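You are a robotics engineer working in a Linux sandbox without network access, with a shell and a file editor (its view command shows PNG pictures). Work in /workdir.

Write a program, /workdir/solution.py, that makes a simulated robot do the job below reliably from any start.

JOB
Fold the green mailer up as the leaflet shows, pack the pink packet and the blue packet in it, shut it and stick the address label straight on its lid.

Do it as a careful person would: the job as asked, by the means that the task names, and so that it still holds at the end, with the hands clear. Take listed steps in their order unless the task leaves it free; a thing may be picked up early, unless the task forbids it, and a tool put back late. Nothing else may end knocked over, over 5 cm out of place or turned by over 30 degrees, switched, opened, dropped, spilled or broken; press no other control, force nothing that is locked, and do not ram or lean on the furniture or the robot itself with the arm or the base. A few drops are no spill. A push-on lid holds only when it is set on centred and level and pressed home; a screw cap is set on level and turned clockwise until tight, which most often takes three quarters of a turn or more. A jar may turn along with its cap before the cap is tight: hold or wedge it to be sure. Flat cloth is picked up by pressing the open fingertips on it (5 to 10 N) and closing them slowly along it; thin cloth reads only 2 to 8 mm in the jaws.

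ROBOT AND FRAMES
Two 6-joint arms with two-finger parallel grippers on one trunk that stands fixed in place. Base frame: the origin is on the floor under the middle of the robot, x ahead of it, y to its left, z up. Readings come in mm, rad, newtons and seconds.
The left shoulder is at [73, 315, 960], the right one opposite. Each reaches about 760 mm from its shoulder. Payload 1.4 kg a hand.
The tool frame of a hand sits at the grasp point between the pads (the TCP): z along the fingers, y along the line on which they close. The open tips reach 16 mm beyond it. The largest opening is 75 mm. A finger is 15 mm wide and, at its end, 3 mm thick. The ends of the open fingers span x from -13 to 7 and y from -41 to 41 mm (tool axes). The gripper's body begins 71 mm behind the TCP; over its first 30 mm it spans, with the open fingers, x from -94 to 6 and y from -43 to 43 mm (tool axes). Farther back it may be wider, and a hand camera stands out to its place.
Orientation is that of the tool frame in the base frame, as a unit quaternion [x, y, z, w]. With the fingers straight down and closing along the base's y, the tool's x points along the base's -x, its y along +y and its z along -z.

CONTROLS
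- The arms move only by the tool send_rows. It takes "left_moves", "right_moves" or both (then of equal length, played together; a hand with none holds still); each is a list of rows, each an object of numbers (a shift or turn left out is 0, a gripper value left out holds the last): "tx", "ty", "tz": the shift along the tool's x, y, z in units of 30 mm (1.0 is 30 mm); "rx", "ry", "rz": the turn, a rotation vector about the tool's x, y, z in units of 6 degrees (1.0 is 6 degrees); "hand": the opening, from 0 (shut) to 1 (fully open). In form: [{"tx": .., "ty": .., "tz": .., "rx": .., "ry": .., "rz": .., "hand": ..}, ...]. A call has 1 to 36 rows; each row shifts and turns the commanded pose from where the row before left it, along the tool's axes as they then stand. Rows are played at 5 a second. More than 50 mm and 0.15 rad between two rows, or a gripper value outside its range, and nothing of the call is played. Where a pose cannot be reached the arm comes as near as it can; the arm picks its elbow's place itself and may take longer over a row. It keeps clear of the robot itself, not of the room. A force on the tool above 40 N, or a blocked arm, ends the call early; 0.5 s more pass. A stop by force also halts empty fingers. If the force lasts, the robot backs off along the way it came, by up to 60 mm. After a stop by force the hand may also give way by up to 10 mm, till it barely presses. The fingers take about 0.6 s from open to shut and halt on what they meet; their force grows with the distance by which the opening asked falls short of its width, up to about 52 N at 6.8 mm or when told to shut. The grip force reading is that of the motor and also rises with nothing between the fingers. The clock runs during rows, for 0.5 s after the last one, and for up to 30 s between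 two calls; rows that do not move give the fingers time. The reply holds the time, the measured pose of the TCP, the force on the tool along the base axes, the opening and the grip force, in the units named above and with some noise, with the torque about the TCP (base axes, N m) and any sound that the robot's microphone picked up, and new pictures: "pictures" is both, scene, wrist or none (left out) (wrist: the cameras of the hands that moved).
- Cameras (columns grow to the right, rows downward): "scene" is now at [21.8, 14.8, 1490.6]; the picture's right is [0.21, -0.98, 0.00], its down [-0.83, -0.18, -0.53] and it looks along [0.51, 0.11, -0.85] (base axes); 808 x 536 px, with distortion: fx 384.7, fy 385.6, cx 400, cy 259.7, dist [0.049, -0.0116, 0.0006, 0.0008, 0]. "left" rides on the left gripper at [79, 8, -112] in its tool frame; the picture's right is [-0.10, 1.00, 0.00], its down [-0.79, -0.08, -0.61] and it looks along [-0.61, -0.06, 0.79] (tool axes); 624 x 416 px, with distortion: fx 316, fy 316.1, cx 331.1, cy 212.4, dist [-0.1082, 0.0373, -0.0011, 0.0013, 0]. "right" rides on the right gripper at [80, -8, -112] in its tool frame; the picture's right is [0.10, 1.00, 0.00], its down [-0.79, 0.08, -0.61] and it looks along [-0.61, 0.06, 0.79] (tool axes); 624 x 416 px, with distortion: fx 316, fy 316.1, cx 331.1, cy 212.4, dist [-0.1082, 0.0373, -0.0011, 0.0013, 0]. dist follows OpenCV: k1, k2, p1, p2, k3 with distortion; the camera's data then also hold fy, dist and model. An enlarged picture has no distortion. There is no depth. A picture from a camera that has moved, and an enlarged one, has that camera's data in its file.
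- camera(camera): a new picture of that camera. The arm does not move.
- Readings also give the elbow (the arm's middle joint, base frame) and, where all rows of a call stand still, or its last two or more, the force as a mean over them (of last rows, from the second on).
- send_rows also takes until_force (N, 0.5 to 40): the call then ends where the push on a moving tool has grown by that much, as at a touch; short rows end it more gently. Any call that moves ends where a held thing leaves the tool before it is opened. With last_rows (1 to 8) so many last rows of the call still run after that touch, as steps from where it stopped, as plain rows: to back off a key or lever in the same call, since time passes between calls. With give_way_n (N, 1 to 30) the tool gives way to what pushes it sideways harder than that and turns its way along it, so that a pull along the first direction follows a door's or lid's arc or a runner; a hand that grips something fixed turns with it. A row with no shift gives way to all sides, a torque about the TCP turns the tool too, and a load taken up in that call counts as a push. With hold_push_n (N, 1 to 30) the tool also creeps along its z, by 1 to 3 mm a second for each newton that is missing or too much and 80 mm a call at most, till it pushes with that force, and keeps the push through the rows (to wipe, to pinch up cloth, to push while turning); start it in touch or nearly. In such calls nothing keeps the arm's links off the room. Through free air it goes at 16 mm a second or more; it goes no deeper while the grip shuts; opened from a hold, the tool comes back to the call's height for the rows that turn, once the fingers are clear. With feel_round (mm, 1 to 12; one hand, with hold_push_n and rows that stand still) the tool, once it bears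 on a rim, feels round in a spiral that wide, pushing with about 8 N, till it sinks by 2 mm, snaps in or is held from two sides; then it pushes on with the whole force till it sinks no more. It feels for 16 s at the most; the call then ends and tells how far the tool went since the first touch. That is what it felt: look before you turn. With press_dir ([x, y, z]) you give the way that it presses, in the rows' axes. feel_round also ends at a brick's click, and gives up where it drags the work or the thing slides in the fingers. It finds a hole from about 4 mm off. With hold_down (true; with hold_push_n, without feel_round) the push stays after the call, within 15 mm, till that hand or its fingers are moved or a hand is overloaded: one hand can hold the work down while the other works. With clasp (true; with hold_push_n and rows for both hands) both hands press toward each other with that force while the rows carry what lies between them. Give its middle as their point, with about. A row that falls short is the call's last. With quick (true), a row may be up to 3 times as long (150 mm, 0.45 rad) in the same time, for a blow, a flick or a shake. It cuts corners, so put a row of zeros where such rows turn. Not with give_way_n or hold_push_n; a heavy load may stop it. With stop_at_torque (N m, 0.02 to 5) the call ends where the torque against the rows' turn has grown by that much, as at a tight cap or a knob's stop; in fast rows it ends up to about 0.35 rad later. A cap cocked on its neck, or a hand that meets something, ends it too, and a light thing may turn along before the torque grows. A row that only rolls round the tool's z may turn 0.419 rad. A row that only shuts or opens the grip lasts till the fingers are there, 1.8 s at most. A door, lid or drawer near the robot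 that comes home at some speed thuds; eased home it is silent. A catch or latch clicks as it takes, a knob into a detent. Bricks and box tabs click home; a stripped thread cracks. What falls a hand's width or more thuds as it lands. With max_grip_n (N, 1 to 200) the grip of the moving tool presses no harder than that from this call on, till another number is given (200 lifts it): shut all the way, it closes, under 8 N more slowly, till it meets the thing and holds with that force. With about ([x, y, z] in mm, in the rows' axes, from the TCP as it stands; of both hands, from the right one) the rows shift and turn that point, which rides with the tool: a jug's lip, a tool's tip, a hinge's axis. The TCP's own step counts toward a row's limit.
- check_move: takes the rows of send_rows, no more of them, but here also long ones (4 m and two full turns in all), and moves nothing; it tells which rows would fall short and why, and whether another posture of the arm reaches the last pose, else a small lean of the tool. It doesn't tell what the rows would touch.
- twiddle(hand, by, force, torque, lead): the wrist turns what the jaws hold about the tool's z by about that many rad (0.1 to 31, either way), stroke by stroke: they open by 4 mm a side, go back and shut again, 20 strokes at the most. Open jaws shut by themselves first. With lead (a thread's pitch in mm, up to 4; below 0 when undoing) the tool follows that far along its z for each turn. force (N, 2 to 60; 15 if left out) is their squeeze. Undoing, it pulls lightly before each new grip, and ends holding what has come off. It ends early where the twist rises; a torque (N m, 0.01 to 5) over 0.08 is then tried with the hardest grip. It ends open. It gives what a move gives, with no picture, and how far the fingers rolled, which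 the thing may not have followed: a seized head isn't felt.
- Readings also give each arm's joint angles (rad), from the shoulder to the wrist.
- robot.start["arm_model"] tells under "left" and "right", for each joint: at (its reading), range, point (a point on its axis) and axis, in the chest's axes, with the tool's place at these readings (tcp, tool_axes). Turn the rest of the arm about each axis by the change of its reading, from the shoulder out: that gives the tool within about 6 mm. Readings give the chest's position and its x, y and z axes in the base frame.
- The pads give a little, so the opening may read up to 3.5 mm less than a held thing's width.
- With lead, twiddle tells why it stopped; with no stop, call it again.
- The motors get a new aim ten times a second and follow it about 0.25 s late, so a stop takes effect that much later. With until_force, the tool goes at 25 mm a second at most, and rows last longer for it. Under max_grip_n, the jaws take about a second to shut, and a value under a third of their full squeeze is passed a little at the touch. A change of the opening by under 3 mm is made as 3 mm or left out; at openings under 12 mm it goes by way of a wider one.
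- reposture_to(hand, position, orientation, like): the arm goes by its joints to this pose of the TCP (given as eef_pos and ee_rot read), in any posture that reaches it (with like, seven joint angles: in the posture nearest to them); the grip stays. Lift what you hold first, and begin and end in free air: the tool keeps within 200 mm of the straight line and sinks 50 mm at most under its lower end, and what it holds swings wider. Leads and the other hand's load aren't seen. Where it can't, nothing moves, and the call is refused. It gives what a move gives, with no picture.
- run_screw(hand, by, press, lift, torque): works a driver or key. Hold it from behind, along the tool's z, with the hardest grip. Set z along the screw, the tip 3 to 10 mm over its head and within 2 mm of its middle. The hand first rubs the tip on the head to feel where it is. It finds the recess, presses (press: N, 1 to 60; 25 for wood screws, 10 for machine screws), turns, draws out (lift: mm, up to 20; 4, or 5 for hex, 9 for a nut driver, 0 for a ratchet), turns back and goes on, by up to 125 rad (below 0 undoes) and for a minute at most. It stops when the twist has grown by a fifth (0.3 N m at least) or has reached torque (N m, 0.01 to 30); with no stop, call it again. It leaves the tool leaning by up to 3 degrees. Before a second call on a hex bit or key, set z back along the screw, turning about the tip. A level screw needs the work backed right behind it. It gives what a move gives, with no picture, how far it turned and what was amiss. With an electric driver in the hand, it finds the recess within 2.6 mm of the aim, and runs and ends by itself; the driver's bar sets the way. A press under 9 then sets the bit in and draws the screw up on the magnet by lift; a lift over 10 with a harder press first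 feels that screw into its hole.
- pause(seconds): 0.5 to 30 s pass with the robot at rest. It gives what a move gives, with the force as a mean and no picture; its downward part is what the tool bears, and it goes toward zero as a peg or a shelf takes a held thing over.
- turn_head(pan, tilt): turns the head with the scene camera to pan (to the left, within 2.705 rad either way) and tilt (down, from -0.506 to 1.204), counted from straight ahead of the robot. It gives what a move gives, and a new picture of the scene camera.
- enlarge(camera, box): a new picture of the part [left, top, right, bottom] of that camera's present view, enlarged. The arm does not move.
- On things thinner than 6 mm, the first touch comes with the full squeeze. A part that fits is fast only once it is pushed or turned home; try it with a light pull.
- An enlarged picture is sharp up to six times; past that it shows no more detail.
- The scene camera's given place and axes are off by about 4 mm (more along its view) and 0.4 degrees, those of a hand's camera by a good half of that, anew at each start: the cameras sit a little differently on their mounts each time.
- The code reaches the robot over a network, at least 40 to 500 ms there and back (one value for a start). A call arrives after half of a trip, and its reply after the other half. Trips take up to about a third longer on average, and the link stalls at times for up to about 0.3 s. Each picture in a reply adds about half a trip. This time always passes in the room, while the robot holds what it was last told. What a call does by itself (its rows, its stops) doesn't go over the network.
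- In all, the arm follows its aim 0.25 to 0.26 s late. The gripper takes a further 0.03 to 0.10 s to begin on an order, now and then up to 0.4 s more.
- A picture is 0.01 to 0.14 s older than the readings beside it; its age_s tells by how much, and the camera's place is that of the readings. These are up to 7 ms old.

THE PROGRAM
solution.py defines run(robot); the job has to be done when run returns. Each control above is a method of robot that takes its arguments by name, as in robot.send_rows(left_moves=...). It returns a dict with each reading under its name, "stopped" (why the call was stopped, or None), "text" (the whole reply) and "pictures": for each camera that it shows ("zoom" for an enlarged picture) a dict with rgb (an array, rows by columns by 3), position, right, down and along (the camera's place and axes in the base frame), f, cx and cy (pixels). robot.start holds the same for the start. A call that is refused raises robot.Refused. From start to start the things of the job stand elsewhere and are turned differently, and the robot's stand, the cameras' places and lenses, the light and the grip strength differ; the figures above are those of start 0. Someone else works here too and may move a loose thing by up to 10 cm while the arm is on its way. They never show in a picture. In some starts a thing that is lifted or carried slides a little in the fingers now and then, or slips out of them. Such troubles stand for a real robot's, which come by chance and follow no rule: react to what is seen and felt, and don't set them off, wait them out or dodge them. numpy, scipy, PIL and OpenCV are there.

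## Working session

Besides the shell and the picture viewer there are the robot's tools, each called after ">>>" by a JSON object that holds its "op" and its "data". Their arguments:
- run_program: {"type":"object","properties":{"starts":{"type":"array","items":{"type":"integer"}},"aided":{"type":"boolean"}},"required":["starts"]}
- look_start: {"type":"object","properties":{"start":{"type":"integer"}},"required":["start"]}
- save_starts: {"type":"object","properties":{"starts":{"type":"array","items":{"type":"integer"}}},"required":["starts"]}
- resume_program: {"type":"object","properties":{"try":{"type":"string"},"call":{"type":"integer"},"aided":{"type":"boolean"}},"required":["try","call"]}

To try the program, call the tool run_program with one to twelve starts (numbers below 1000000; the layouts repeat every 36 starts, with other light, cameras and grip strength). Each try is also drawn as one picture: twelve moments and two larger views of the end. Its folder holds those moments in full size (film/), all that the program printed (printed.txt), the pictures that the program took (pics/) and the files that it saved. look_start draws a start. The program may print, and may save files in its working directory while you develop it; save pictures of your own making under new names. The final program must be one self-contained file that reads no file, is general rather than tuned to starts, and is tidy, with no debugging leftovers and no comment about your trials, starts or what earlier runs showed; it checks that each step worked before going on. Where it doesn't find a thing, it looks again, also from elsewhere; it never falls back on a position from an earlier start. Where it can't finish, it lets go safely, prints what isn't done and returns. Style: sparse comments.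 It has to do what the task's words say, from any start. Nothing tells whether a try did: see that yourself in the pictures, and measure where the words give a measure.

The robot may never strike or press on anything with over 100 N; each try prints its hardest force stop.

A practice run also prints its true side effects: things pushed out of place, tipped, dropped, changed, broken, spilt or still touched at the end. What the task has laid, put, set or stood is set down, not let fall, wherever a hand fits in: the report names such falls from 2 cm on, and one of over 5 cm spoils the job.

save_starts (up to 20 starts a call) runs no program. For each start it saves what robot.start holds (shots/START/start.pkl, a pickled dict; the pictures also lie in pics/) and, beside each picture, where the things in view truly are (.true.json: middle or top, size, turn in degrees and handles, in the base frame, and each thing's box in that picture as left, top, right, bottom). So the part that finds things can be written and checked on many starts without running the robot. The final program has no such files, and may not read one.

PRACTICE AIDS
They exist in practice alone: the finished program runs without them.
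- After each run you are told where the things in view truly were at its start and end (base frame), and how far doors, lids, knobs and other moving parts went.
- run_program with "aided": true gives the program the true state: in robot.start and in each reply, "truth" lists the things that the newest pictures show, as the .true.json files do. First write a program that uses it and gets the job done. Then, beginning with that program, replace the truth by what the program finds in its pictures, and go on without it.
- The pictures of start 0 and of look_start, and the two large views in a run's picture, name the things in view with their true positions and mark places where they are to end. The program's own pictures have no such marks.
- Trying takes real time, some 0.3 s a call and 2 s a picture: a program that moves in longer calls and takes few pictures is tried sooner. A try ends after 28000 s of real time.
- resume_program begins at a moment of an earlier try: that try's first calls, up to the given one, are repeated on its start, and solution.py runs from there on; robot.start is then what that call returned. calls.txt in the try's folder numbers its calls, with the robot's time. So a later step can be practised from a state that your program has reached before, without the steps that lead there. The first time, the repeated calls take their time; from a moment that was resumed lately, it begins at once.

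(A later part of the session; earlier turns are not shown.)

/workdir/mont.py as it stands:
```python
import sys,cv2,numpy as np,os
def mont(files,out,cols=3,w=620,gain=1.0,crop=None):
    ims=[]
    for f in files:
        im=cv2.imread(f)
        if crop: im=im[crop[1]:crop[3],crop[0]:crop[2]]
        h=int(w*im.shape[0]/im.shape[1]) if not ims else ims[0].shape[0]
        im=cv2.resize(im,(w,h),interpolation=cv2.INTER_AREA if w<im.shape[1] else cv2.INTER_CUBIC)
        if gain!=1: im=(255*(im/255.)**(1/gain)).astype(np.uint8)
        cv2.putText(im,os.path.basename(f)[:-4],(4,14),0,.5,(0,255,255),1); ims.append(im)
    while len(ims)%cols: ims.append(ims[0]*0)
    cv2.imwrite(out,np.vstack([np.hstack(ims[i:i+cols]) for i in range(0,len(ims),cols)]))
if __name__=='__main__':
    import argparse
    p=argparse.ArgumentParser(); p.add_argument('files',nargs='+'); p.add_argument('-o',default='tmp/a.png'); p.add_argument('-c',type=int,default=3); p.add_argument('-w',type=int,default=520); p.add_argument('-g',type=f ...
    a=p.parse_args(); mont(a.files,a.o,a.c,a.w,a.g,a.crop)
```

```bash
cd /workdir && cat build.py ed.py ck.py show.sh sum.sh dry.py tmp/t1.py
```

```text
"""build.py [extra parts] [@RUN[.start]:checkpoint ...] [-until] [limit=SECONDS]"""
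import sys,glob,pickle
MAIN='core blank shape plan sight mover survey pack arrange fold lid label main'.split()
A=sys.argv[1:]; parts=MAIN+['dev3']+[a for a in A if a[0] not in '@-' and '=' not in a]; until=[a[1:] for a in A if a[0]=='-']; R={}
opt=dict(a.split('=') for a in A if '=' in a)
for a in A:
    if a[0]=='@':
        run,ck=a[1:].split(':'); run,_,start=run.partition('.'); d=glob.glob(f'/workdir/runs/{int(run):03d}_start{start or "*"}')[0]
        R[start]=(int(run),ck); print('resume',d,'call',pickle.load(open(f'{d}/ck_{ck}.pkl','rb'))[0])
s='\n\n'.join(open(f'/workdir/src/{n}.py').read() for n in parts)+f'\nRESUME={R!r}\nUNTIL={until[0] if until else None!r}\nLIMIT={opt.get("limit",6000)}\n'
open(opt.get('out','/workdir/solution.py'),'w').write(s)
def sub(f,a,b,n=1):
    f='/workdir/src/'+f+'.py'; s=open(f).read(); assert a in s,(f,a); open(f,'w').write(s.replace(a,b) if n==0 else s.replace(a,b,n))
def cut(f,a,b,new=''):
    f='/workdir/src/'+f+'.py'; s=open(f).read(); i=s.index(a); j=s.index(b,i) if b else len(s); open(f,'w').write(s[:i]+new+s[j:])
"""exec-able: B(run,start,ck) gives the worker of a checkpoint"""
import sys,os; sys.path.insert(0,'/workdir')
os.environ['OMP_NUM_THREADS']=os.environ['OPENBLAS_NUM_THREADS']='1'
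from lib import load,truth,pic
load(globals(),*'core blank shape plan sight mover survey pack arrange fold lid label main dev3'.split())
log=print; UNTIL=None; LIMIT=1e9
class _R: start=None; Refused=Exception
def B(run,start,ck): return restore(_R(),f'/workdir/runs/{run:03d}_start{start}/ck_{ck}.pkl')
def zoom_of(run,start,snap):
    """the program's picture that a snap was drawn on"""
    import glob
    d=f'/workdir/runs/{run:03d}_start{start}'; s=cv2.imread(glob.glob(f'{d}/s{snap:03d}_*')[0]); best=None
    from PIL import Image
    for f in sorted(glob.glob(d+'/pics/*.png')):
        if Image.open(f).size==s.shape[1::-1]:
            e=np.abs(cv2.GaussianBlur(cv2.imread(f),(0,0),.7)[::3,::3].astype(int)-s[::3,::3]).mean()
            if best is None or e<best[0]: best=e,f
    return pic(best[1])
def overlay(v,place,angles,k=1):
    im=cv2.resize(np.nan_to_num(v.rgb)[:,:,::-1].astype(np.uint8),None,fx=k,fy=k); P,N,_=contour(v.eye,place,angles); o,px=v.edges(P,N,7)
    for p,ok in zip(v.project(P),np.abs(o)<4.3*px): cv2.circle(im,tuple(int(round((c+.5)*k-.5)) for c in p),1,(255,255,0) if ok else (0,0,255),-1)
    q=v.project(P)*k; a,b=np.maximum(q.min(0)-25,0).astype(int),(q.max(0)+25).astype(int); return im[a[1]:b[1],a[0]:b[0]]
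def side_by_side(*ims):
    h=max(i.shape[0] for i in ims); cv2.imwrite('/workdir/tmp/a.png',np.hstack([np.pad(i,((0,h-i.shape[0]),(0,4),(0,0))) for i in ims]))
def hand_pic(b,arm,run,start,snap):
    """a hand's picture as a View; sets the arm's joints from it"""
    p=zoom_of(run,start,snap); s=pickle.load(open(f'/workdir/shots/{start%36}/start.pkl','rb')); n=arm.name
    cam=inverse(frame(Rotation.from_quat(s[n+'_ee_rot']).as_matrix(),s[n+'_eef_pos']))@View(s['pictures'][n],np.eye(4)).pose
    arm.read=View(p,np.eye(4)).pose@inverse(cam); arm.q=arm.aim=arm.joints_for(arm.read); arm.lead=np.zeros(6)
    return View(p,arm.pose@arm.mount@inverse(arm.read))
# show.sh RUN START FROM [TO] [all]: log of steps FROM..TO
awk -v a=$3 -v b=${4:-$3} '/^==/{n=$2} n>=a&&n<=b' /workdir/runs/$(printf %03d $1)_start$2/log.txt | grep -v '^!! [0-9.]* stops so far[^|]*$' | ( [ -n "$5" ] && cat || grep -v "^     [lr] miss" ) | sed 's/stops so far[^|]*| //; s/; the commanded pose is now.*//' | cut -c1-${W:-200}
# sum.sh RUN: per start, the failures and how it ended
for d in $(ls -d /workdir/runs/$(printf %03d $1)_start* | sort -t t -k3 -n); do echo "$(basename $d | cut -d_ -f2): $(awk '/^==/{split($0,a,"|"); s=substr(a[1],4); t=a[2]} /^FAILED/{printf "[%s> %s] ", s, substr($0,8,60)} /^(DONE|UNTIL|GAVE|CRASH)/{printf "%s @%s%s", substr($0,1,40), s, t}' $d/log.txt)"; done
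"""dry.py LAYOUT [words]: runs the job on a kinematic stand-in; draws the planned stages whose title has one of the words."""
import sys,pickle,os,time
os.environ['OMP_NUM_THREADS']=os.environ['OPENBLAS_NUM_THREADS']='1'
sys.path.insert(0,'/workdir')
from lib import load,truth
load(globals(),*'core blank shape plan sight mover survey pack arrange fold lid label main dev3'.split())
cv2.setNumThreads(1)
RESUME={}; UNTIL=os.environ.get('UNTIL'); LIMIT=1e9; DRY=True; log=print; SHOTS=[]; WORDS=sys.argv[2:]
def draw(b,st,tag):
    polys=[]
    for n,T in folded(st.angles).items():
        o=np.array(PANELS[n][3],float); polys.append((apply(st.place@T,np.c_[o,np.full(len(o),1.5)]),(70,170,70)))
    sol=[(apply(t.pose,V),(200,140,90) if a.side>0 else (90,140,220)) for a,t in st.hands.items() for V in hand_shape(t.opening).solids]+[(V,(170,170,170)) for V in b.room.solids[4:] if V[:,2].max()<900]
    for V,col in sol:
        h=ConvexHull(V)
        for s,e in zip(h.simplices,h.equations): polys.append((V[s],tuple(float(c*(.65+.35*e[:3]@[-.4,.3,.85])) for c in col)))
    ims=[]; u=unit(st.place[:3,0]*[1,1,0]); v=np.cross(UP,u)
    for right,up in((u,v),(u,UP),(v,UP)):
        near=np.cross(right,up); im=np.full((250,310,3),245,np.uint8); c=st.place[:3,3]+30*v+[0,0,110]
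        for V,col in sorted(polys,key=lambda p:(p[0]@near).mean()):
            p=np.c_[155+(V-c)@right*.6,150-(V-c)@up*.6].round().astype(np.int32); cv2.fillPoly(im,[p],col)
            if len(V)>3: cv2.polylines(im,[p],True,(0,70,0),1)
        ims.append(im)
    cv2.putText(ims[0],tag,(4,16),0,.5,(0,0,0)); SHOTS.append(np.vstack(ims))
def drawn(b,what,stages):
    if any(w in what for w in WORDS):
        for st in stages: draw(b,st,what)
ROWS=[0]
class Any(float):
    def __lt__(a,b): return b!=55
    def __gt__(a,b): return True
def play(self,paths,grips=None,leads=None,**o):
    st=self.parted(paths,grips or{},leads or{}); n=len(next(iter(st.values()))); ROWS[0]+=n*.2+.8
    for a in paths:
        if self.sightings:
            w={}
            for i,(q,g,lead) in enumerate(st[a]):
                o=self.hand(a.side); op=(a.grip if g is None else g)*WIDEST; m=margins(self.stage({a:Touch(a.true_pose(q),op),o:Touch(o.true_pose(st[o][i][0]) if o in st else o.goal,o.grip*WIDEST)}),self.room)
                C,J=a.links(q+lead+LAG*a.way); m['cmd']=min(TRUNK.distances(apply(C,hand_shape(4*round(op/4)).points)).min()-14,TRUNK.distances(J[2:]).min()-58)
                P=apply(a.true_pose(q),hand_shape(4*round(op/4)).points); fixed=[k for k,V in enumerate(self.room.solids) if k>1 and V[:,2].max()>775]
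                m['fixed']=min(self.room.distances(P)[fixed].min(),self.room.distances(limbs(a,q)[1])[fixed].min()-45)-4; m['table']=m[a.name+' table']; m['hands']+=3
                for k in('cmd','fixed','table','hands'):
                    if m[k]<min(float(os.environ.get('NEAR',0)),w.get(k,[99])[0]): w[k]=(round(m[k]),i+1)
            if w: print('  NEAR',a.name,w,len(st[a]),' '.join(f'{f.name}:{f.lineno}' for f in traceback.extract_stack()[2:-1]))
        for r in self.rows(a,st[a]):
            d=30*np.linalg.norm([r['tx'],r['ty'],r['tz']]); t=np.radians(6)*np.linalg.norm([r['rx'],r['ry'],r['rz']])
            if d>49 or t>.147: print('ROW TOO LONG',d,t)
        a.q=a.aim+FLEX*a.lead/(1/STIFFNESS+FLEX); a.opening=Any(); a.read=a.links(a.q)[0]
    return True
class Fake:
    class Refused(Exception): pass
    def __init__(s,i): s.start=pickle.load(open(f'/workdir/shots/{i%36}/start.pkl','rb'))
    def __getattr__(s,n): return lambda **k:s.start if n!="pause" else {"text":""}
def calibrate(b):
    t=truth(LAYOUT); P=lambda n,z:frame(turn(UP,t[n]['yaw']),[*t[n]['centre'][:2],z])
    b.table=pickle.load(open('/workdir/tmp/tables.pkl','rb'))[LAYOUT]
    b.place=P('green mailer',740); b.loose={c:P(c+' packet',749) for c in PACKETS if c+' packet' in t}
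    for c in PACKETS: b.loose.setdefault(c,b.table@frame(None,[-400-100*(c=='pink'),-120,9]))
    b.loose['label']=b.loose['feeder']=P('address label',815) if 'address label' in t else b.table@frame(turn(UP,-90),[-330,-900,75])
    if not all(n in t for n in('address label','pink packet','blue packet')): print('GUESSED',[n for n in('address label','pink packet','blue packet') if n not in t])
    b.table=pickle.load(open('/workdir/tmp/tables.pkl','rb'))[LAYOUT]
    tall=lambda x,y:apply(b.table,np.r_[block((x,-25),y,(-50,0)),block((x+70,45),y,[270])])
    b.others=[tall(-215,(-535 if LAYOUT==10 else -455,-25)),tall(-220,(-1500,-1160)),apply(b.table,block((-420,-320),(-1200,-1070),(-50,35)))]
    b.furnish(); b.sightings=[1]
    for a in b.arms: b.play({a:[a.solve(b.resting(a).pose)]})
    print('table',mine(b.table),{n:mine(T) for n,T in b.loose.items() if n!='label'})
Body.clicks=property(lambda s:2,lambda s,v:None); Body.play=play; Body.settle=lambda *a,**k:None; Mover.drawn=drawn; Surveyor.calibrate=calibrate
Mover.trace=Mover.snap=Surveyor.glance=Surveyor.adjust=Surveyor.hand_view=lambda *a,**k:None
def look(b,*c): b.place=lying(*bearings(b.place))
Surveyor.look=look; Surveyor.find=lambda b,n:b.loose[n]
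match=lambda v,c,pose,*a:(pose,1)
Labeller.label_at=lambda b,g:g if b.label_laid or not b.label_hold else None
_noted=noted
Mover.noted=lambda b,what,*a:None if what=='hover' else _noted(b,what,*a)
checkpoint=lambda b,n:print('==',n,mine(b.place),'%.0f s cpu %.0f'%(ROWS[0],time.process_time()))
def fail(b,what,*a):
    if what=='failed' and not os.environ.get('GO') and not (RAKED and RAKED.pop()): raise Until(str(a[0])+' '+' '.join(f'{f.name}:{f.lineno}' for f in traceback.extract_tb(a[0].__traceback__)[1:]))
    if what!='hover': _noted(b,what,*a)
Mover.noted=fail
_rake=Carrier.rake
def rake(b,c):
    _rake(b,c); T=b.loose[c]; b.loose[c]=shifted(T,60*unit([400,max(260,240+b.place[1,3]),T[2,3]]-T[:3,3])); b.furnish(); RAKED.append(1)
Carrier.rake=rake; RAKED=[]
if __name__=='__main__':
    CK=sys.argv[1].split(':'); LAYOUT=int(CK[len(CK)>1])
    if len(CK)>1: checkpoint=lambda b,n,N=[0],c=checkpoint:(c(b,n),N.append(0),len(N)>2+int(os.environ.get('MORE',0)) and sys.exit())
    try: b=restore(Fake(LAYOUT),f'/workdir/runs/{int(CK[0]):03d}_start{CK[1]}/ck_{CK[2]}.pkl') if len(CK)>1 else Worker(Fake(LAYOUT)); b.work(); print('DONE %.0f s cpu %.0f'%(ROWS[0],time.process_time()))
    except Until as e: print('STOPPED',e)
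    finally:
        if SHOTS: cv2.imwrite('/workdir/tmp/a.png',np.hstack(SHOTS[-5:]))
exec(open('/workdir/ck.py').read())
ims=[]
for st,ck,s0 in((12,20,127),(15,21,148),(19,20,131)):
    b=B(83,st,ck); place=b.place; L=open(f'/workdir/runs/083_start{st}/log.txt').read().split('\n'); row=[]
    for k,(lid,tuck) in enumerate([(43,82),(46,100),(53,111),(58,111)]):
        v=hand_pic(b,b.right,83,st,s0+k); b.right.opening=55 if k<2 else 41; v.hide(b.robot_solids())
        f=fit_card(v,place,{**b.angles,'lid':lid,'tuck':tuck}); f=fit_card(v,f.place,f.angles); place=f.place
        print(st,mine(f.place),round(f.angles['lid']),round(f.angles['tuck']),f.agreed,f.missed,[l[11:70] for l in L if l.startswith(f'* s{s0+k}')])
        if k==2: ims.append(cv2.resize(overlay(v,f.place,f.angles),(440,400)))
side_by_side(*ims)
```

```bash
cd /workdir && W=150 sh show.sh 83 12 20 20 all | head -120; ls runs/083_start12/s12[5-9]* runs/083_start12/s13[0-6]*; python3 mont.py runs/083_start12/s12[7-9]* runs/083_start12/s13[0-4]* runs/083_start19/s13[1-8]* -c 4 -w 400
```

```text
== 20 tuck the lid in | call 633 t 1495.8 real 3729 cpu 67
  plan shut the lid [19, 21, -29, 58, 13, 99] {}
     r miss [ 2.9  1.  -0. ] F [0. 0. 0.] extra [ 0.6 -0.1] read [1.4 0.2 0.5]
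     r miss [ 0.4  1.7 -0.1] F [ 0.3  0.  -0. ] extra [0.5 0.2] read [2.3 1.4 0.8]
     r miss [-1.   1.3  1. ] F [0.7 0.1 0. ] extra [-0.1  0.5] read [ 1.3  2.1 -0.1]
     r miss [-0.2  2.9  1.1] F [1.  0.1 0. ] extra [-0.2  0.3] read [1.1 1.3 0. ]
     l miss [-0.4 -2.8  1.3] F [0. 0. 0.] extra [-0.] read [-2.1 -0.8 -2.1]
     r miss [-0.8 -3.   0.9] F [1.7 0.1 0. ] extra [-0.7 -0.1] read [ 2.9  1.4 -0.6]
     l miss [-2.8 -3.8  1.7] F [ 0.4 -0.  -0. ] extra [-0.4] read [-4.  -0.6 -5.5]
     r miss [-1.8 -1.8  0.4] F [1.7 0.1 0. ] extra [-1.7 -0.4] read [ 1.4  0.8 -0.1]
     l miss [-0.6 -8.1  3. ] F [ 0.4 -0.  -0. ] extra [-0.5] read [-2.2 -0.1 -2.7]
     r miss [-1.7 -2.3 -0.1] F [1.7 0.1 0. ] extra [-2.7 -0.8] read [0.7 0.4 0.9]
     l miss [-0.3 -9.1  3.6] F [ 0.4 -0.  -0. ] extra [-0.5] read [-1.4 -0.4 -4. ]
     r miss [-1.7 -1.9  0.3] F [1.7 0.1 0. ] extra [-3.6 -1.1] read [ 0.2 -0.3  1.2]
     l miss [ 1.7 -9.1  3.5] F [ 0.4 -0.  -0. ] extra [-0.3] read [ 0.2 -0.1 -0.8]
     r miss [-1.9 -0.9  0.5] F [1.7 0.1 0. ] extra [-4.  -1.3] read [0.8 0.3 0.4]
     l miss [ 0.3 -9.3  4. ] F [ 0.4 -0.  -0. ] extra [-0.3] read [-4.2 -1.1 -5.2]
     r miss [-2.2  0.2 -0. ] F [1.7 0.1 0. ] extra [-4.  -1.4] read [0.4 0.2 0.3]
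     l miss [ 0.5 -9.3  3.9] F [ 0.4 -0.  -0. ] extra [-0.2] read [-1.4 -0.7 -1.7]
* s127 tuck [384, -191, 741] -80 Lw=103 Rw=103 lid=48 tuck=78 open [0.0, 54.3]
     r miss [-3.3  2.8  0.9] F [2.4 0.2 0. ] extra [-1.2  0. ] read [ 3.1  1.2 -0. ]
     l miss [-5.  -3.5  2.8] F [ 1.1 -0.  -0. ] extra [-0.6] read [ 1.  -0.1  2. ]
     r miss [-3.2  1.1  1.1] F [2.4 0.2 0. ] extra [-2.5 -0.2] read [ 2.7 -1.9 -1.1]
     l miss [-4.2 -6.9  3.8] F [ 1.1 -0.  -0. ] extra [-1.1] read [-2.5 -0.3 -2.3]
     r miss [-3.1  0.3  1.1] F [2.4 0.2 0. ] extra [-3.8 -0.5] read [ 2.1 -0.1 -1.1]
     l miss [ -0.1 -10.1   4.9] F [ 1.1 -0.  -0. ] extra [-1.2] read [-0.9 -0.4 -1.3]
     r miss [ 1.6 -2.9  0. ] F [3.1 0.3 0. ] extra [-3.7 -0.9] read [2.5 0.5 0.1]
     l miss [-2.6 -9.4  4.9] F [ 1.9 -0.  -0. ] extra [-1.5] read [ 1.  -1.4  0.7]
     r miss [ 0.5 -4.4 -0.2] F [3.1 0.3 0. ] extra [-4.  -1.7] read [1.  1.5 1.3]
     l miss [-2.2 -8.4  5.4] F [ 1.9 -0.  -0. ] extra [-1.8] read [-1.7 -0.5 -2.7]
     r miss [ 0.  -2.9  0.2] F [3.1 0.3 0. ] extra [-4.  -2.4] read [ 1.6 -0.5  0.3]
     l miss [ -0.5 -10.1   6.7] F [ 1.9 -0.  -0. ] extra [-1.8] read [ 2.9 -0.4  2.7]
     r miss [-1.1 -1.4  0.2] F [3.1 0.3 0. ] extra [-4.  -2.8] read [ 2.1 -0.8 -1.4]
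     l miss [ 0.  -9.7  6.7] F [ 1.9 -0.  -0. ] extra [-1.8] read [ 2.1 -0.2  1.3]
* s128 tuck [394, -188, 741] -78 Lw=103 Rw=103 lid=54 tuck=80 open [0.0, 57.4]
     r miss [-5.3  2.3  0.5] F [4.1 0.4 0. ] extra [-1.4 -0.4] read [ 5.3 -0.4  0.1]
     l miss [-3.6 -5.8  6.1] F [ 3.1 -0.  -0. ] extra [-0.4] read [5.1 0.7 5.1]
     r miss [-5.3  2.1 -0.2] F [4.1 0.4 0. ] extra [-2.9 -0.9] read [ 3.2  0.6 -0.2]
     l miss [-3.  -7.9  4. ] F [ 3.1 -0.  -0. ] extra [-0.8] read [2.8 0.8 0.1]
     r miss [-4.4  1.1  0.1] F [4.1 0.4 0. ] extra [-4.  -1.4] read [-0.5  1.9  0.7]
     l miss [-2.8 -6.3  4.1] F [ 3.1 -0.  -0. ] extra [-1.2] read [2.2 0.6 0.8]
     r miss [ 0.6 -3.4 -0.3] F [4.  2.1 0. ] extra [-4.  -2.4] read [-0.3  2.7  0.3]
     l miss [-3.8 -6.3  3.2] F [ 2.8 -0.  -0. ] extra [-1.6] read [0.3 1.  0.1]
     r miss [ 0.4 -3.4 -0.4] F [4.  2.1 0. ] extra [-4.  -3.5] read [ 0.9 -0.  -0.3]
     l miss [-4.3 -4.8  3.5] F [ 2.8 -0.  -0. ] extra [-2.2] read [ 0.4  0.2 -0.2]
     r miss [ 0.7 -3.7 -0.3] F [4.  2.1 0. ] extra [-4. -4.] read [ 2.8  0.2 -0.1]
     l miss [-3.4 -4.6  2.6] F [ 2.8 -0.  -0. ] extra [-2.6] read [-1.9 -0.1 -2.7]
     r miss [-0.9 -1.9 -0.6] F [4.  2.1 0. ] extra [-4. -4.] read [ 2.1  0.7 -0. ]
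     l miss [-0.8 -5.1  2.9] F [ 2.8 -0.  -0. ] extra [-2.7] read [4.4 1.8 4.5]
     r miss [-0.9 -1.3 -0.6] F [4.  2.1 0. ] extra [-4. -4.] read [1.2 0.4 0.5]
     l miss [ 0.5 -3.7  2. ] F [ 2.8 -0.  -0. ] extra [-2.6] read [-0.6  0.3 -1.2]
* s129 tuck [394, -187, 741] -78 Rw=103 lid=58 open [0.0, 40.9]
     r miss [-2.3  0.1  0.2] F [4.  3.2 0. ] extra [-0.6 -0.4] read [2.1 1.2 0.4]
     l miss [-1.3 -3.8  4.2] F [ 2.8 -0.  -0. ] extra [-0.2] read [4.2 0.5 2.2]
     r miss [-1.8 -1.1  0.7] F [4.  3.2 0. ] extra [-1.3 -1.2] read [ 1.9  1.  -0.7]
     l miss [-0.7 -4.2  2.4] F [ 2.8 -0.  -0. ] extra [-0.2] read [ 0.2 -1.5 -3.7]
     r miss [-1.9 -1.1  0.3] F [4.  3.2 0. ] extra [-2.1 -2. ] read [ 2.7  1.5 -0.4]
     l miss [-2.1 -4.9  2.9] F [ 2.8 -0.  -0. ] extra [-0.5] read [3.2 0.1 3.1]
     r miss [-1.9 -1.  -0.2] F [4.  3.2 0. ] extra [-2.8 -2.8] read [2.4 2.1 0.1]
     l miss [-2.3 -3.6  1.9] F [ 2.8 -0.  -0. ] extra [-0.8] read [ 1.9  1.8 -0.6]
     r miss [-1.5 -1.9 -0.5] F [4.  3.2 0. ] extra [-3.6 -3.8] read [2.2 1.8 1.1]
     l miss [-2.6 -5.7  2.9] F [ 2.8 -0.  -0. ] extra [-1.1] read [3.6 0.8 2.2]
     r miss [-1.2 -2.2  0.7] F [4.  3.2 0. ] extra [-4. -4.] read [ 2.6  0.4 -1.4]
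     l miss [-1.2 -6.6  2.1] F [ 2.8 -0.  -0. ] extra [-1.3] read [4.3 0.9 4.9]
* s130 tuck [393, -187, 741] -77 Rw=103 lid=62 open [0.0, 40.9]
     r miss [-2.1 -2.1  0.5] F [4.1 3.6 0. ] extra [-0.9 -1.3] read [ 2.7  2.3 -0.6]
     l miss [-2.7 -4.   2.8] F [ 3.2 -0.  -0. ] extra [-0.3] read [4.3 0.1 2.9]
     r miss [-1.9 -2.7  0.5] F [4.1 3.6 0. ] extra [-1.9 -2.8] read [ 3.1  1.9 -1.2]
     l miss [-3.2 -3.9  2. ] F [ 3.2 -0.  -0. ] extra [-0.7] read [-0.4 -0.7 -3.1]
     r miss [-2.  -2.7  0.2] F [4.1 3.6 0. ] extra [-2.9 -4. ] read [ 4.2  0.9 -0.4]
     l miss [-2.6 -4.1  1.6] F [ 3.2 -0.  -0. ] extra [-1.1] read [2.4 0.8 0.9]
     r miss [-2.4 -2.1  0.9] F [4.1 3.6 0. ] extra [-3.9 -4. ] read [1.2 0.5 0.1]
     l miss [-2.7 -4.2  1.9] F [ 3.2 -0.  -0. ] extra [-1.4] read [2.8 0.6 2.7]
     r miss [-0.1 -3.7  0. ] F [4.1 3.6 0. ] extra [-4. -4.] read [ 0.8  1.3 -0.7]
     l miss [-2.  -4.7  2. ] F [ 3.2 -0.  -0. ] extra [-1.6] read [1.9 1.1 0.9]
     r miss [-0.2 -3.7  0.7] F [4.1 3.6 0. ] extra [-4. -4.] read [ 0.3 -0.   0. ]
     l miss [-2.6 -3.4  1.4] F [ 3.2 -0.  -0. ] extra [-2.] read [1.8 1.4 0.7]
* s131 tuck [393, -187, 741] -77 Rw=103 lid=69 open [0.0, 38.1]
     r miss [-0.7 -3.4  1.2] F [4.1 3.8 0. ] extra [-0.8 -1.7] read [ 1.9  2.5 -0.3]
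     l miss [-3.2 -3.1  2.5] F [ 3.4 -0.  -0. ] extra [-0.4] read [ 3.9 -0.5  2.3]
     r miss [-1.4 -2.8  1.1] F [4.1 3.8 0. ] extra [-1.6 -3.2] read [ 3.6  1.2 -0.8]
     l miss [-2.9 -3.1  0.8] F [ 3.4 -0.  -0. ] extra [-0.8] read [3.1 1.1 0.2]
     r miss [-0.5 -3.6  0.6] F [4.1 3.8 0. ] extra [-2.4 -4. ] read [ 2.   1.1 -0.9]
     l miss [-3.3 -4.1  2.4] F [ 3.4 -0.  -0. ] extra [-1.2] read [2.8 0.6 2.1]
     r miss [-0.7 -3.4  0.9] F [4.1 3.8 0. ] extra [-3.2 -4. ] read [ 1.   1.2 -0.7]
     l miss [-2.7 -3.8  0.8] F [ 3.4 -0.  -0. ] extra [-1.5] read [ 1.4  0.5 -1.4]
     r miss [ 0.1 -3.5  0.7] F [4.1 3.8 0. ] extra [-3.8 -4. ] read [ 1.5  1.7 -0.6]
     l miss [-3.1 -2.4  2. ] F [ 3.4 -0.  -0. ] extra [-1.9] read [3.9 1.6 3.2]
     r miss [ 1.2 -4.2  0.2] F [4.1 3.8 0. ] extra [-4. -4.] read [ 1.1  1.6 -0.4]
     l miss [-1.  -4.6  1.5] F [ 3.4 -0.  -0. ] extra [-2.] read [2.2 0.9 0.2]
* s132 tuck [393, -187, 741] -77 Rw=103 lid=74 tuck=82 open [0.0, 41.2]
* s133 free [393, -187, 741] -77 Rw=103 lid=72 tuck=62 open [0.0, 56.3]
     r miss [-14.5  -6.    2.6] F [ 3.8 -1.1 -0. ] extra [-3.2  1.3] read [ 2.1 -0.5  1.6]
     r miss [-14.   -5.8   1.6] F [ 3.8 -1.1 -0. ] extra [-6.   2.5] read [ 0.1 -1.3 -0.4]
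     r miss [-3.9  1.5  0.6] F [ 3.8 -1.1 -0. ] extra [-6.   4.1] read [-0.   1.3  0.8]
     r miss [-0.4  0.6  1.1] F [ 3.9 -0.7 -0. ] extra [-6.   4.4] read [ 2.3  0.  -0.2]
     r miss [-0.6 -1.5  1.3] F [ 4.  -0.3 -0. ] extra [-5.9  4.1] read [ 4.4 -2.5 -0.7]
     r miss [3.6 2.1 0.4] F [ 4.  -0.1 -0. ] extra [-4.7  3.8] read [ 7.  -0.7  0.5]
     r miss [3.8 2.3 1. ] F [ 4.  -0.1 -0. ] extra [-3.6  3.5] read [ 9.4 -3.3  0.1]
     r miss [3.9 2.5 2.2] F [ 4.  -0.1 -0. ] extra [-2.5  3.2] read [10.  -3.5  0.6]
     r miss [4.2 2.7 0.9] F [ 4.  -0.1 -0. ] extra [-1.2  2.9] read [10.2 -3.1  0.1]
     r miss [3.5 2.3 2.1] F [ 4.  -0.1 -0. ] extra [-0.2  2.7] read [10.2 -3.6  1.2]
     r miss [3.4 1.9 1.7] F [ 4.  -0.1 -0. ] extra [0.9 2.4] read [13.2 -6.1  0.2]
* s134 down [390, -188, 741] -80 Rw=103 lid=87 tuck=48 open [0.0, 56.6]
* s135 pressed [390, -188, 741] -80 Rw=103 lid=87 tuck=48 open [0.0, 56.6]
  home [-1.  3. -2.] [-5. -1. 19.]
  look s136 225 92 [395, -186, 740] -80 true [393, -188, 741] -80 Rw=103(90) lid=54(90) tuck=55(90)
runs/083_start12/s125_swung.jpg
runs/083_start12/s126_look.jpg
runs/083_start12/s127_tuck.jpg
runs/083_start12/s128_tuck.jpg
runs/083_start12/s129_tuck.jpg
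runs/083_start12/s130_tuck.jpg
runs/083_start12/s131_tuck.jpg
runs/083_start12/s132_tuck.jpg
runs/083_start12/s133_free.jpg
runs/083_start12/s134_down.jpg
runs/083_start12/s135_pressed.jpg
runs/083_start12/s136_look.jpg
```

View /workdir/tmp/a.png

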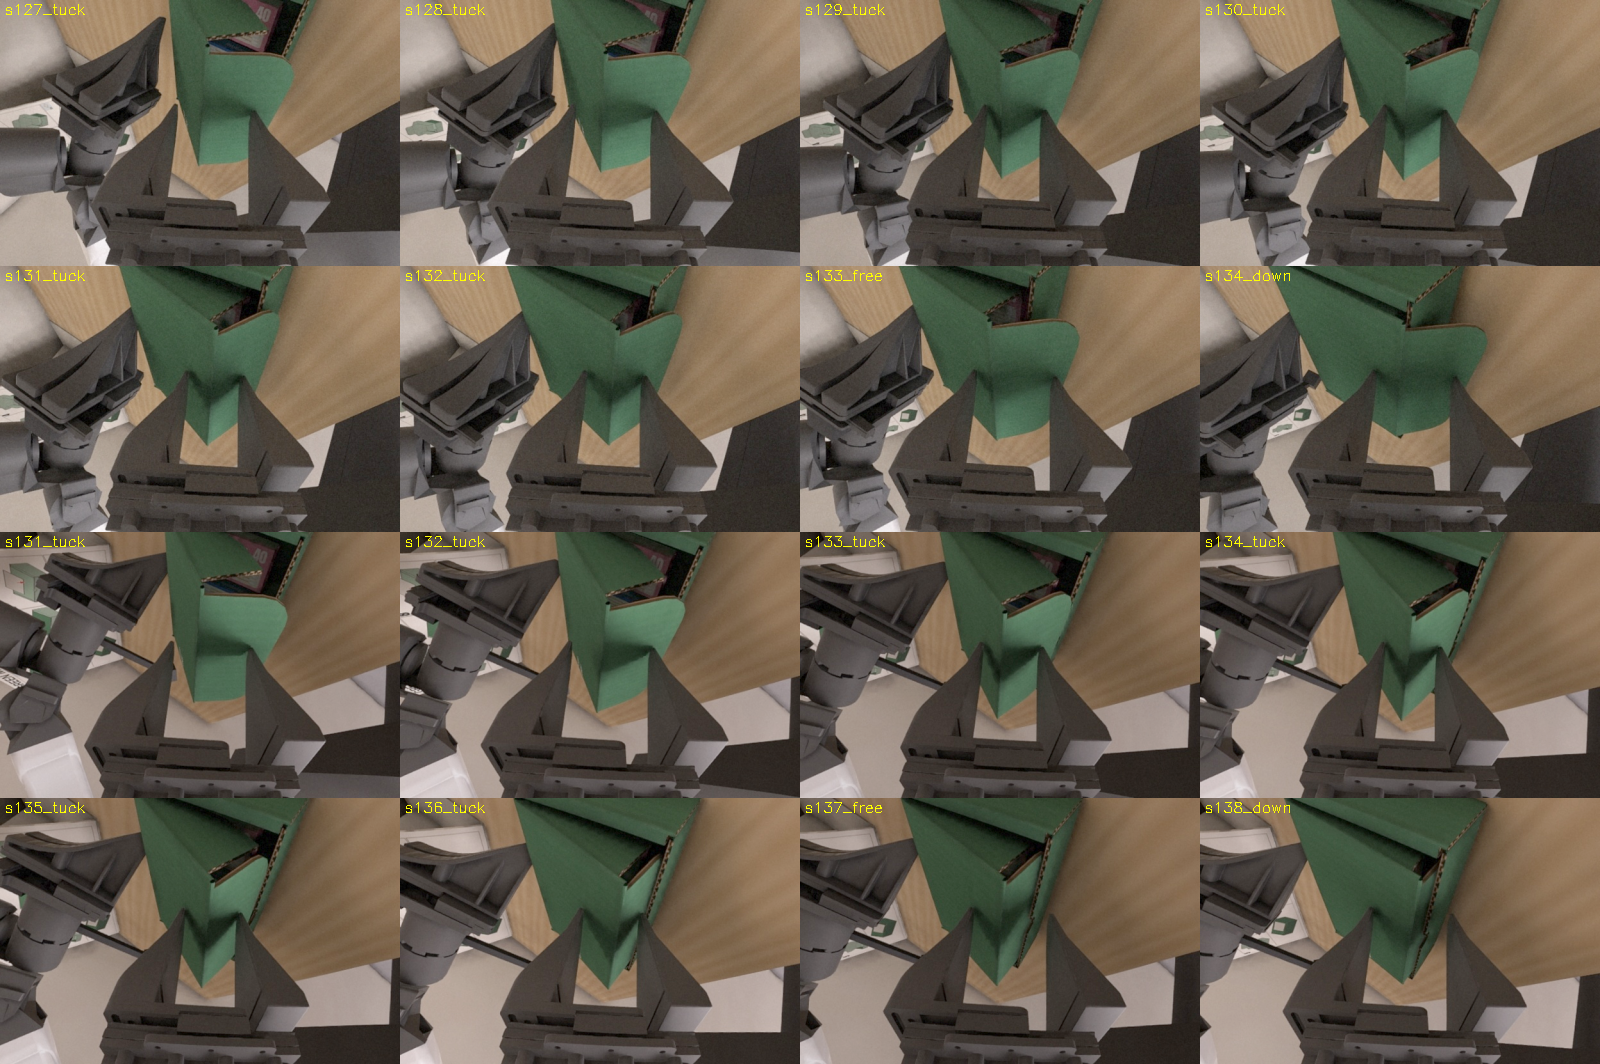

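```bash
cd /workdir && python3 tmp/t1.py; for s in 12 13 14 15 19 21 22 23; do grep -B1 -A1 "tuck the lid in" runs/083_start$s/log.txt | cut -c1-170 | head -3;  grep -m7 "^\* s[0-9]* \(tuck\|free\)" runs/083_start$s/log.txt | cut -c1-100; done
```

```text
12 [385, -187, 740] -79 48 75 144 6 [' [384, -191, 741] -80 Lw=103 Rw=103 lid=48 tuck=78 open [0.']
12 [396, -186, 740] -77 55 77 135 7 [' [394, -188, 741] -78 Lw=103 Rw=103 lid=54 tuck=80 open [0.']
12 [395, -181, 740] -76 59 89 155 7 [' [394, -187, 741] -78 Rw=103 lid=58 open [0.0, 40.9]']
12 [383, -141, 740] -76 68 116 125 87 [' [393, -187, 741] -77 Rw=103 lid=62 open [0.0, 40.9]']
15 [383, -189, 740] -78 46 80 124 24 [' [374, -187, 741] -79 Lw=103 Rw=102 lid=45 tuck=81 open [0.']
15 [393, -186, 740] -76 53 85 121 23 [' [384, -186, 741] -77 Lw=103 Rw=102 lid=51 tuck=86 open [0.']
15 [370, -118, 740] -72 60 126 135 124 [' [384, -187, 741] -76 Rw=102 lid=57 tuck=94 open [0.0, 43.5']
15 [373, -130, 740] -71 65 120 131 113 [' [385, -186, 741] -76 Rw=102 lid=61 open [0.0, 42.8]']
19 [412, -29, 740] -76 48 77 137 5 [' [410, -24, 741] -76 Lw=103 Rw=102 lid=46 tuck=77 open [0.0']
19 [417, -26, 740] -75 52 90 126 3 [' [415, -21, 741] -76 Lw=103 Rw=102 lid=51 open [0.0, 58.1]']
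19 [406, 21, 740] -76 63 118 136 84 [' [415, -20, 741] -75 Lw=103 Rw=102 lid=55 tuck=101 open [0.']
19 [403, 23, 740] -76 69 98 141 70 [' [414, -20, 741] -75 Lw=103 Rw=102 lid=60 tuck=104 open [0.']
  look s126 281 7 [383, -191, 740] -80 true [381, -192, 741] -80 Rw=103 lid=15 tuck=55(58)
== 20 tuck the lid in | call 633 t 1495.8 real 3729 cpu 67
  plan shut the lid [19, 21, -29, 58, 13, 99] {}
* s127 tuck [384, -191, 741] -80 Lw=103 Rw=103 lid=48 tuck=78 open [0.0, 54.3]
* s128 tuck [394, -188, 741] -78 Lw=103 Rw=103 lid=54 tuck=80 open [0.0, 57.4]
* s129 tuck [394, -187, 741] -78 Rw=103 lid=58 open [0.0, 40.9]
* s130 tuck [393, -187, 741] -77 Rw=103 lid=62 open [0.0, 40.9]
* s131 tuck [393, -187, 741] -77 Rw=103 lid=69 open [0.0, 38.1]
* s132 tuck [393, -187, 741] -77 Rw=103 lid=74 tuck=82 open [0.0, 41.2]
* s133 free [393, -187, 741] -77 Rw=103 lid=72 tuck=62 open [0.0, 56.3]
  look s137 275 8 [388, -192, 740] -79 true [392, -195, 741] -79 Rw=102 lid=14 tuck=55(66)
== 21 tuck the lid in | call 676 t 1365.8 real 3443 cpu 95
  plan shut the lid [18, 20, -26, 58, 14, 99] {}
* s138 tuck [392, -195, 741] -79 Lt=86 Lw=103 Rw=102 lid=46 tuck=76 open [0.0, 56.2]
* s139 tuck [404, -192, 741] -78 Lw=103 Rw=102 lid=52 tuck=84 open [0.0, 56.2]
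* s140 tuck [404, -192, 741] -78 Lw=103 Rw=102 lid=56 tuck=95 open [0.0, 42.0]
* s141 tuck [405, -192, 741] -78 Lw=103 Rw=102 lid=61 open [0.0, 42.0]
* s142 tuck [404, -192, 741] -77 Lw=103 Rw=102 lid=68 tuck=83 open [0.0, 41.8]
* s143 tuck [405, -191, 741] -77 Rw=102 lid=72 tuck=83 open [0.0, 44.8]
* s144 free [402, -192, 741] -78 Rw=102 lid=70 tuck=60 open [0.0, 55.7]
  look s144 325 4 [381, -193, 740] -79 true [375, -191, 741] -80 Lw=103 Rw=102 lid=12 tuck=54
== 21 tuck the lid in | call 773 t 1413.4 real 3540 cpu 88
  plan shut the lid [18, 32, -27, 58, 13, 99] {}
* s145 tuck [379, -189, 741] -80 Lw=103 Rw=102 lid=46 tuck=76 open [0.0, 57.0]
* s146 tuck [388, -189, 741] -78 Lw=103 Rw=102 lid=53 tuck=83 open [0.0, 57.0]
* s147 tuck [389, -188, 741] -78 Rw=102 lid=58 open [0.0, 42.5]
* s148 tuck [389, -188, 741] -78 Rw=102 lid=63 open [0.0, 42.5]
* s149 tuck [388, -188, 741] -78 Rw=102 lid=69 tuck=85 open [0.0, 40.0]
* s150 tuck [387, -188, 741] -77 Rw=102 lid=72 tuck=85 open [0.0, 42.9]
* s151 free [386, -188, 741] -77 Rw=102 lid=72 tuck=60 open [0.0, 56.2]
  look s147 311 8 [383, -190, 740] -78 true [373, -187, 741] -79 Lw=103 Rw=102 lid=12 tuck=56
== 21 tuck the lid in | call 734 t 1512.6 real 3723 cpu 80
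  plan shut the lid [20, 34, -25, 58, 13, 99] {}
* s148 tuck [374, -187, 741] -79 Lw=103 Rw=102 lid=45 tuck=81 open [0.0, 56.1]
* s149 tuck [384, -186, 741] -77 Lw=103 Rw=102 lid=51 tuck=86 open [0.0, 59.2]
* s150 tuck [384, -187, 741] -76 Rw=102 lid=57 tuck=94 open [0.0, 43.5]
* s151 tuck [385, -186, 741] -76 Rw=102 lid=61 open [0.0, 42.8]
* s152 tuck [385, -187, 741] -76 Rw=102 lid=65 open [0.0, 42.5]
* s153 tuck [384, -187, 741] -75 Rw=102 lid=70 open [0.0, 45.9]
* s154 free [380, -188, 741] -77 Rw=102 lid=70 tuck=61 open [0.0, 57.1]
  look s130 310 23 [411, -29, 740] -76 true [407, -26, 741] -77 Lw=103 Rw=103 tuck=55
== 20 tuck the lid in | call 642 t 1485.0 real 3688 cpu 82
  plan shut the lid [22, 20, -27, 47, 16, 36] {}
* s131 tuck [410, -24, 741] -76 Lw=103 Rw=102 lid=46 tuck=77 open [0.0, 55.1]
* s132 tuck [415, -21, 741] -76 Lw=103 Rw=102 lid=51 open [0.0, 58.1]
* s133 tuck [415, -20, 741] -75 Lw=103 Rw=102 lid=55 tuck=101 open [0.0, 41.5]
* s134 tuck [414, -20, 741] -75 Lw=103 Rw=102 lid=60 tuck=104 open [0.0, 38.8]
* s135 tuck [414, -20, 741] -75 Lw=103 Rw=102 lid=60 tuck=106 open [0.0, 38.9]
* s136 tuck [412, -21, 741] -74 Rw=102 lid=70 tuck=103 open [0.0, 41.7]
* s137 free [407, -23, 741] -75 Rw=102 lid=70 tuck=103 open [0.0, 55.9]
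  look s138 340 9 [383, -192, 740] -78 true [380, -190, 741] -78 Lw=103 Rw=102 lid=12 tuck=53
== 20 tuck the lid in | call 695 t 1340.4 real 3367 cpu 77
  plan shut the lid [21, 30, -28, 58, 13, 99] {}
* s139 tuck [384, -189, 741] -77 Lw=103 Rw=102 lid=46 tuck=77 open [0.0, 55.4]
* s140 tuck [392, -188, 741] -76 Lw=103 Rw=102 lid=52 tuck=84 open [0.0, 58.5]
* s141 tuck [393, -188, 741] -75 Rw=102 lid=58 open [0.0, 42.1]
* s142 tuck [392, -188, 741] -75 Rw=102 lid=60 open [0.0, 41.7]
* s143 tuck [392, -189, 741] -75 Rw=102 lid=65 tuck=95 open [0.0, 39.4]
* s144 tuck [391, -189, 741] -75 Rw=102 lid=69 open [0.0, 42.5]
* s145 free [389, -188, 741] -75 Rw=102 lid=70 tuck=64 open [0.0, 55.8]
  look s146 329 11 [385, -192, 740] -81 true [382, -190, 741] -81 Lw=103 Rw=102 lid=13 tuck=56
== 21 tuck the lid in | call 754 t 1507.7 real 3705 cpu 119
  plan shut the lid [17, 28, -24, 58, 13, 99] {}
* s147 tuck [382, -190, 741] -81 Lw=103 Rw=102 lid=44 tuck=80 open [0.0, 57.9]
* s148 tuck [397, -185, 741] -80 Lw=103 Rw=102 lid=51 tuck=82 open [0.0, 57.9]
* s149 tuck [396, -183, 741] -79 Lw=103 Rw=102 lid=58 open [0.0, 43.0]
* s150 tuck [396, -184, 741] -78 Lw=103 Rw=102 lid=61 open [0.0, 43.4]
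* s151 tuck [394, -184, 741] -78 Lw=103 Rw=102 lid=68 tuck=82 open [0.0, 42.7]
* s152 tuck [393, -183, 741] -77 Rw=102 lid=73 tuck=79 open [0.0, 45.1]
* s153 free [391, -185, 741] -78 Rw=102 lid=70 tuck=61 open [0.0, 56.2]
  look s140 322 8 [381, -192, 740] -80 true [381, -191, 741] -80 Lw=104 Rw=103 lid=13 tuck=54
== 21 tuck the lid in | call 699 t 1396.5 real 3486 cpu 97
  plan shut the lid [17, 33, -25, 58, 13, 98] {}
* s141 tuck [383, -190, 741] -80 Lw=103 Rw=103 lid=47 tuck=77 open [0.0, 57.6]
* s142 tuck [393, -188, 741] -78 Lw=103 Rw=103 lid=53 tuck=82 open [0.0, 57.6]
* s143 tuck [397, -185, 741] -78 Lw=103 Rw=103 lid=58 tuck=86 open [0.0, 42.8]
* s144 tuck [393, -186, 741] -78 Rw=103 lid=63 open [0.0, 40.3]
* s145 tuck [392, -185, 741] -78 Rw=103 lid=68 open [0.0, 41.8]
* s146 tuck [393, -185, 741] -78 Rw=103 lid=72 tuck=86 open [0.0, 45.0]
* s147 free [390, -186, 741] -78 Rw=103 lid=71 tuck=62 open [0.0, 55.8]
```

```bash
cd /workdir && ls runs/083_start16 | grep -v "^s[0-9]\|^ck"; W=170 sh show.sh 83 20 19 21; grep -n "pack the" runs/083_start16/log.txt | head; W=190 sh show.sh 83 16 14 17 | head -50
```

```text
calls.txt
film
film.png
log.txt
pics
printed.txt
solution.py
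== 19 fold the right wing in | call 646 t 1309.9 real 3157 cpu 87
  plan flatten a wing [4, 167, -3, 10, 30, 47, 185, 2] {}
  glance s129 193 12 [378, -4, 740] -73 true [379, -4, 741] -73 Ri=95(90) Rt=84(90)
  glance s130 176 13 [369, 168, 740] -94 true [372, 166, 742] -94 Ri=95(90) Rt=84(90)
* s131 pushed [371, 167, 741] -93 Ri=95 Rw=131 lid=-33 tuck=55 open [2.1, 64.1]
  look s132 331 14 [372, 173, 740] -92 true [374, 171, 741] -92 Lw=56 lid=-33 tuck=55
== 20 fold the left wing in | call 667 t 1359.9 real 3312 cpu 89
  plan flatten a wing [70, -116, 10, 10, 23, 48, 176, 8] {}
  glance s133 113 26 [371, 173, 740] -91 true [374, 171, 741] -92 Ri=95(90) Rt=84(90)
  glance s134 205 16 [435, -118, 740] -80 true [436, -120, 741] -81 Ri=95(90) Rt=84(90)
* s135 pushed [436, -120, 741] -81 Lw=131 Ri=95 Rt=84 lid=-32 tuck=55 open [63.6, 2.0]
* s136 swung [436, -120, 743] -80 tilt 1 Lw=172 Rw=102 lid=44 tuck=55 open [6.4, 0.0]
  plan let the lid go [35, -35, 8] {}
  look s137 292 16 [404, -39, 740] -79 true [405, -40, 741] -79 Ri=95(90) Rt=84(90) Rw=102 tuck=55
== 21 fold the left wing in | call 695 t 1431.0 real 3537 cpu 91
  plan flatten a wing [50, -114, -1, 14, 24, 48, 176, 8] {'right card': (3, 0), 'hands': (6, 2)}
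  glance s138 195 17 [403, -36, 740] -79 true [405, -40, 741] -79 Lw=103(72) Ri=95(90) Rt=84(90) Rw=102 lid=11 tuck=55
  glance s139 160 36 [414, -109, 740] -91 true [416, -112, 742] -91 Ri=95(90) Rt=84(90) Rw=102
* s140 pushed [416, -112, 741] -91 Lw=135 Ri=95 Rt=84 lid=14 tuck=60 open [63.6, 2.1]
* s141 swung [417, -109, 743] -90 tilt 1 Lw=172 Rw=102 lid=45 tuck=45 open [6.6, 0.0]
  plan let the lid go [27, -60, 4] {}
  look s142 289 18 [398, -62, 740] -81 true [399, -63, 741] -82 Ri=95(90) Rt=84(90) Rw=102 lid=16 tuck=46
283:== 14 pack the pink packet | call 469 t 971.4 real 2307 cpu 87
293:== 15 pack the pink packet | call 489 t 1007.5 real 2370 cpu 89
307:== 16 pack the pink packet | call 516 t 1051.5 real 2452 cpu 93
== 14 pack the pink packet | call 469 t 971.4 real 2307 cpu 87
  look s090 331 3 [407, -36, 740] -93 true [410, -34, 741] -93 
  find s091 pink [415, 415, 749] 170 1.62 true [418, 415, 749] -9
  find s092 pink [415, 415, 749] 170 1.62 true [418, 415, 749] -9
  plan carry the pink packet [-1, 180, 0, 21, 11, 6, 29] {}
  hover s093 pink [415, 413, 749] 170 1.50 true [418, 415, 749] -9
!! 998.2 stopped in row 4 (left hand): the held thing left the tool
FAILED the pink packet is not in the fingers
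* s094 failed [410, -34, 741] -93 lid=-29 open [11.7, 0.0]
  look s095 332 2 [407, -36, 740] -93 true [410, -34, 741] -93 
== 15 pack the pink packet | call 489 t 1007.5 real 2370 cpu 89
  look s096 332 2 [407, -36, 740] -93 true [410, -34, 741] -93 
  find s097 pink [355, 355, 749] 170 0.00 true [413, -57, 752] -4
  find s098 pink [415, -59, 749] 175 1.24 true [413, -57, 752] -4
  find s099 pink [416, -59, 749] 177 1.22 true [413, -57, 752] -4
  elsewhere carry the pink packet -9.0 8.0 [23. 31. 15.]
  plan move the box [1, 0, 0, 0, 0, 0] {}
  glance s100 120 9 [407, -36, 740] -94 true [410, -34, 741] -93 
  look s101 281 3 [386, 31, 740] -75 true [389, 31, 741] -75 
  plan carry the pink packet [1, 180, 0, 29, 13, 4, 29] {}
  hover s102 pink [446, -19, 749] 147 0.00 true [399, 11, 752] 14
FAILED the pink packet was moved
* s103 failed [389, 31, 741] -75 lid=-29 open [34.0, 67.9]
  look s104 281 3 [386, 31, 740] -75 true [389, 31, 741] -75 
== 16 pack the pink packet | call 516 t 1051.5 real 2452 cpu 93
  look s105 281 3 [386, 31, 740] -75 true [389, 31, 741] -75 
  find s106 pink [400, 1, 749] -153 0.95 true [399, 11, 752] 14
  find s107 pink [399, 9, 749] 13 1.24 true [399, 11, 752] 14
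  find s108 pink [399, 9, 749] 15 1.23 true [399, 11, 752] 14
CRASH 4, in best
    settings, least = choose(partial(make, *way), self.room, ranges, others)
                      ~~~~~~^^^^^^^^^^^^^^^^^^^^^^^^^^^^^^^^^^^^^^^^^^^^^^^^
  File "solution.py", line 584, in choose
    fit = least_squares(misfit, np.clip(x, 1.001, 1.999), bounds=(1, 2), diff_step=0.004, max_nfev=20, ftol=0.02, xtol=0.003)
    return func(*args, **kwargs)
    result = trf(vector_fun.fun, vector_fun.jac, x0, f0, J0, lb, ub, ftol, xtol,
                 gtol, max_nfev, x_scale, loss_function, tr_solver,
                 tr_options.copy(), verbose, callback=callback_wrapped)
    return trf_bounds(
        fun, jac, x0, f0, J0, lb, ub, ftol, xtol, gtol, max_nfev, x_scale,
        loss_function, tr_solver, tr_options, verbose, callback=callback)
    f_augmented[:m] = f
    ~~~~~~~~~~~^^^^
ValueError: could not broadcast input array from shape (73,) into shape (89,)
```

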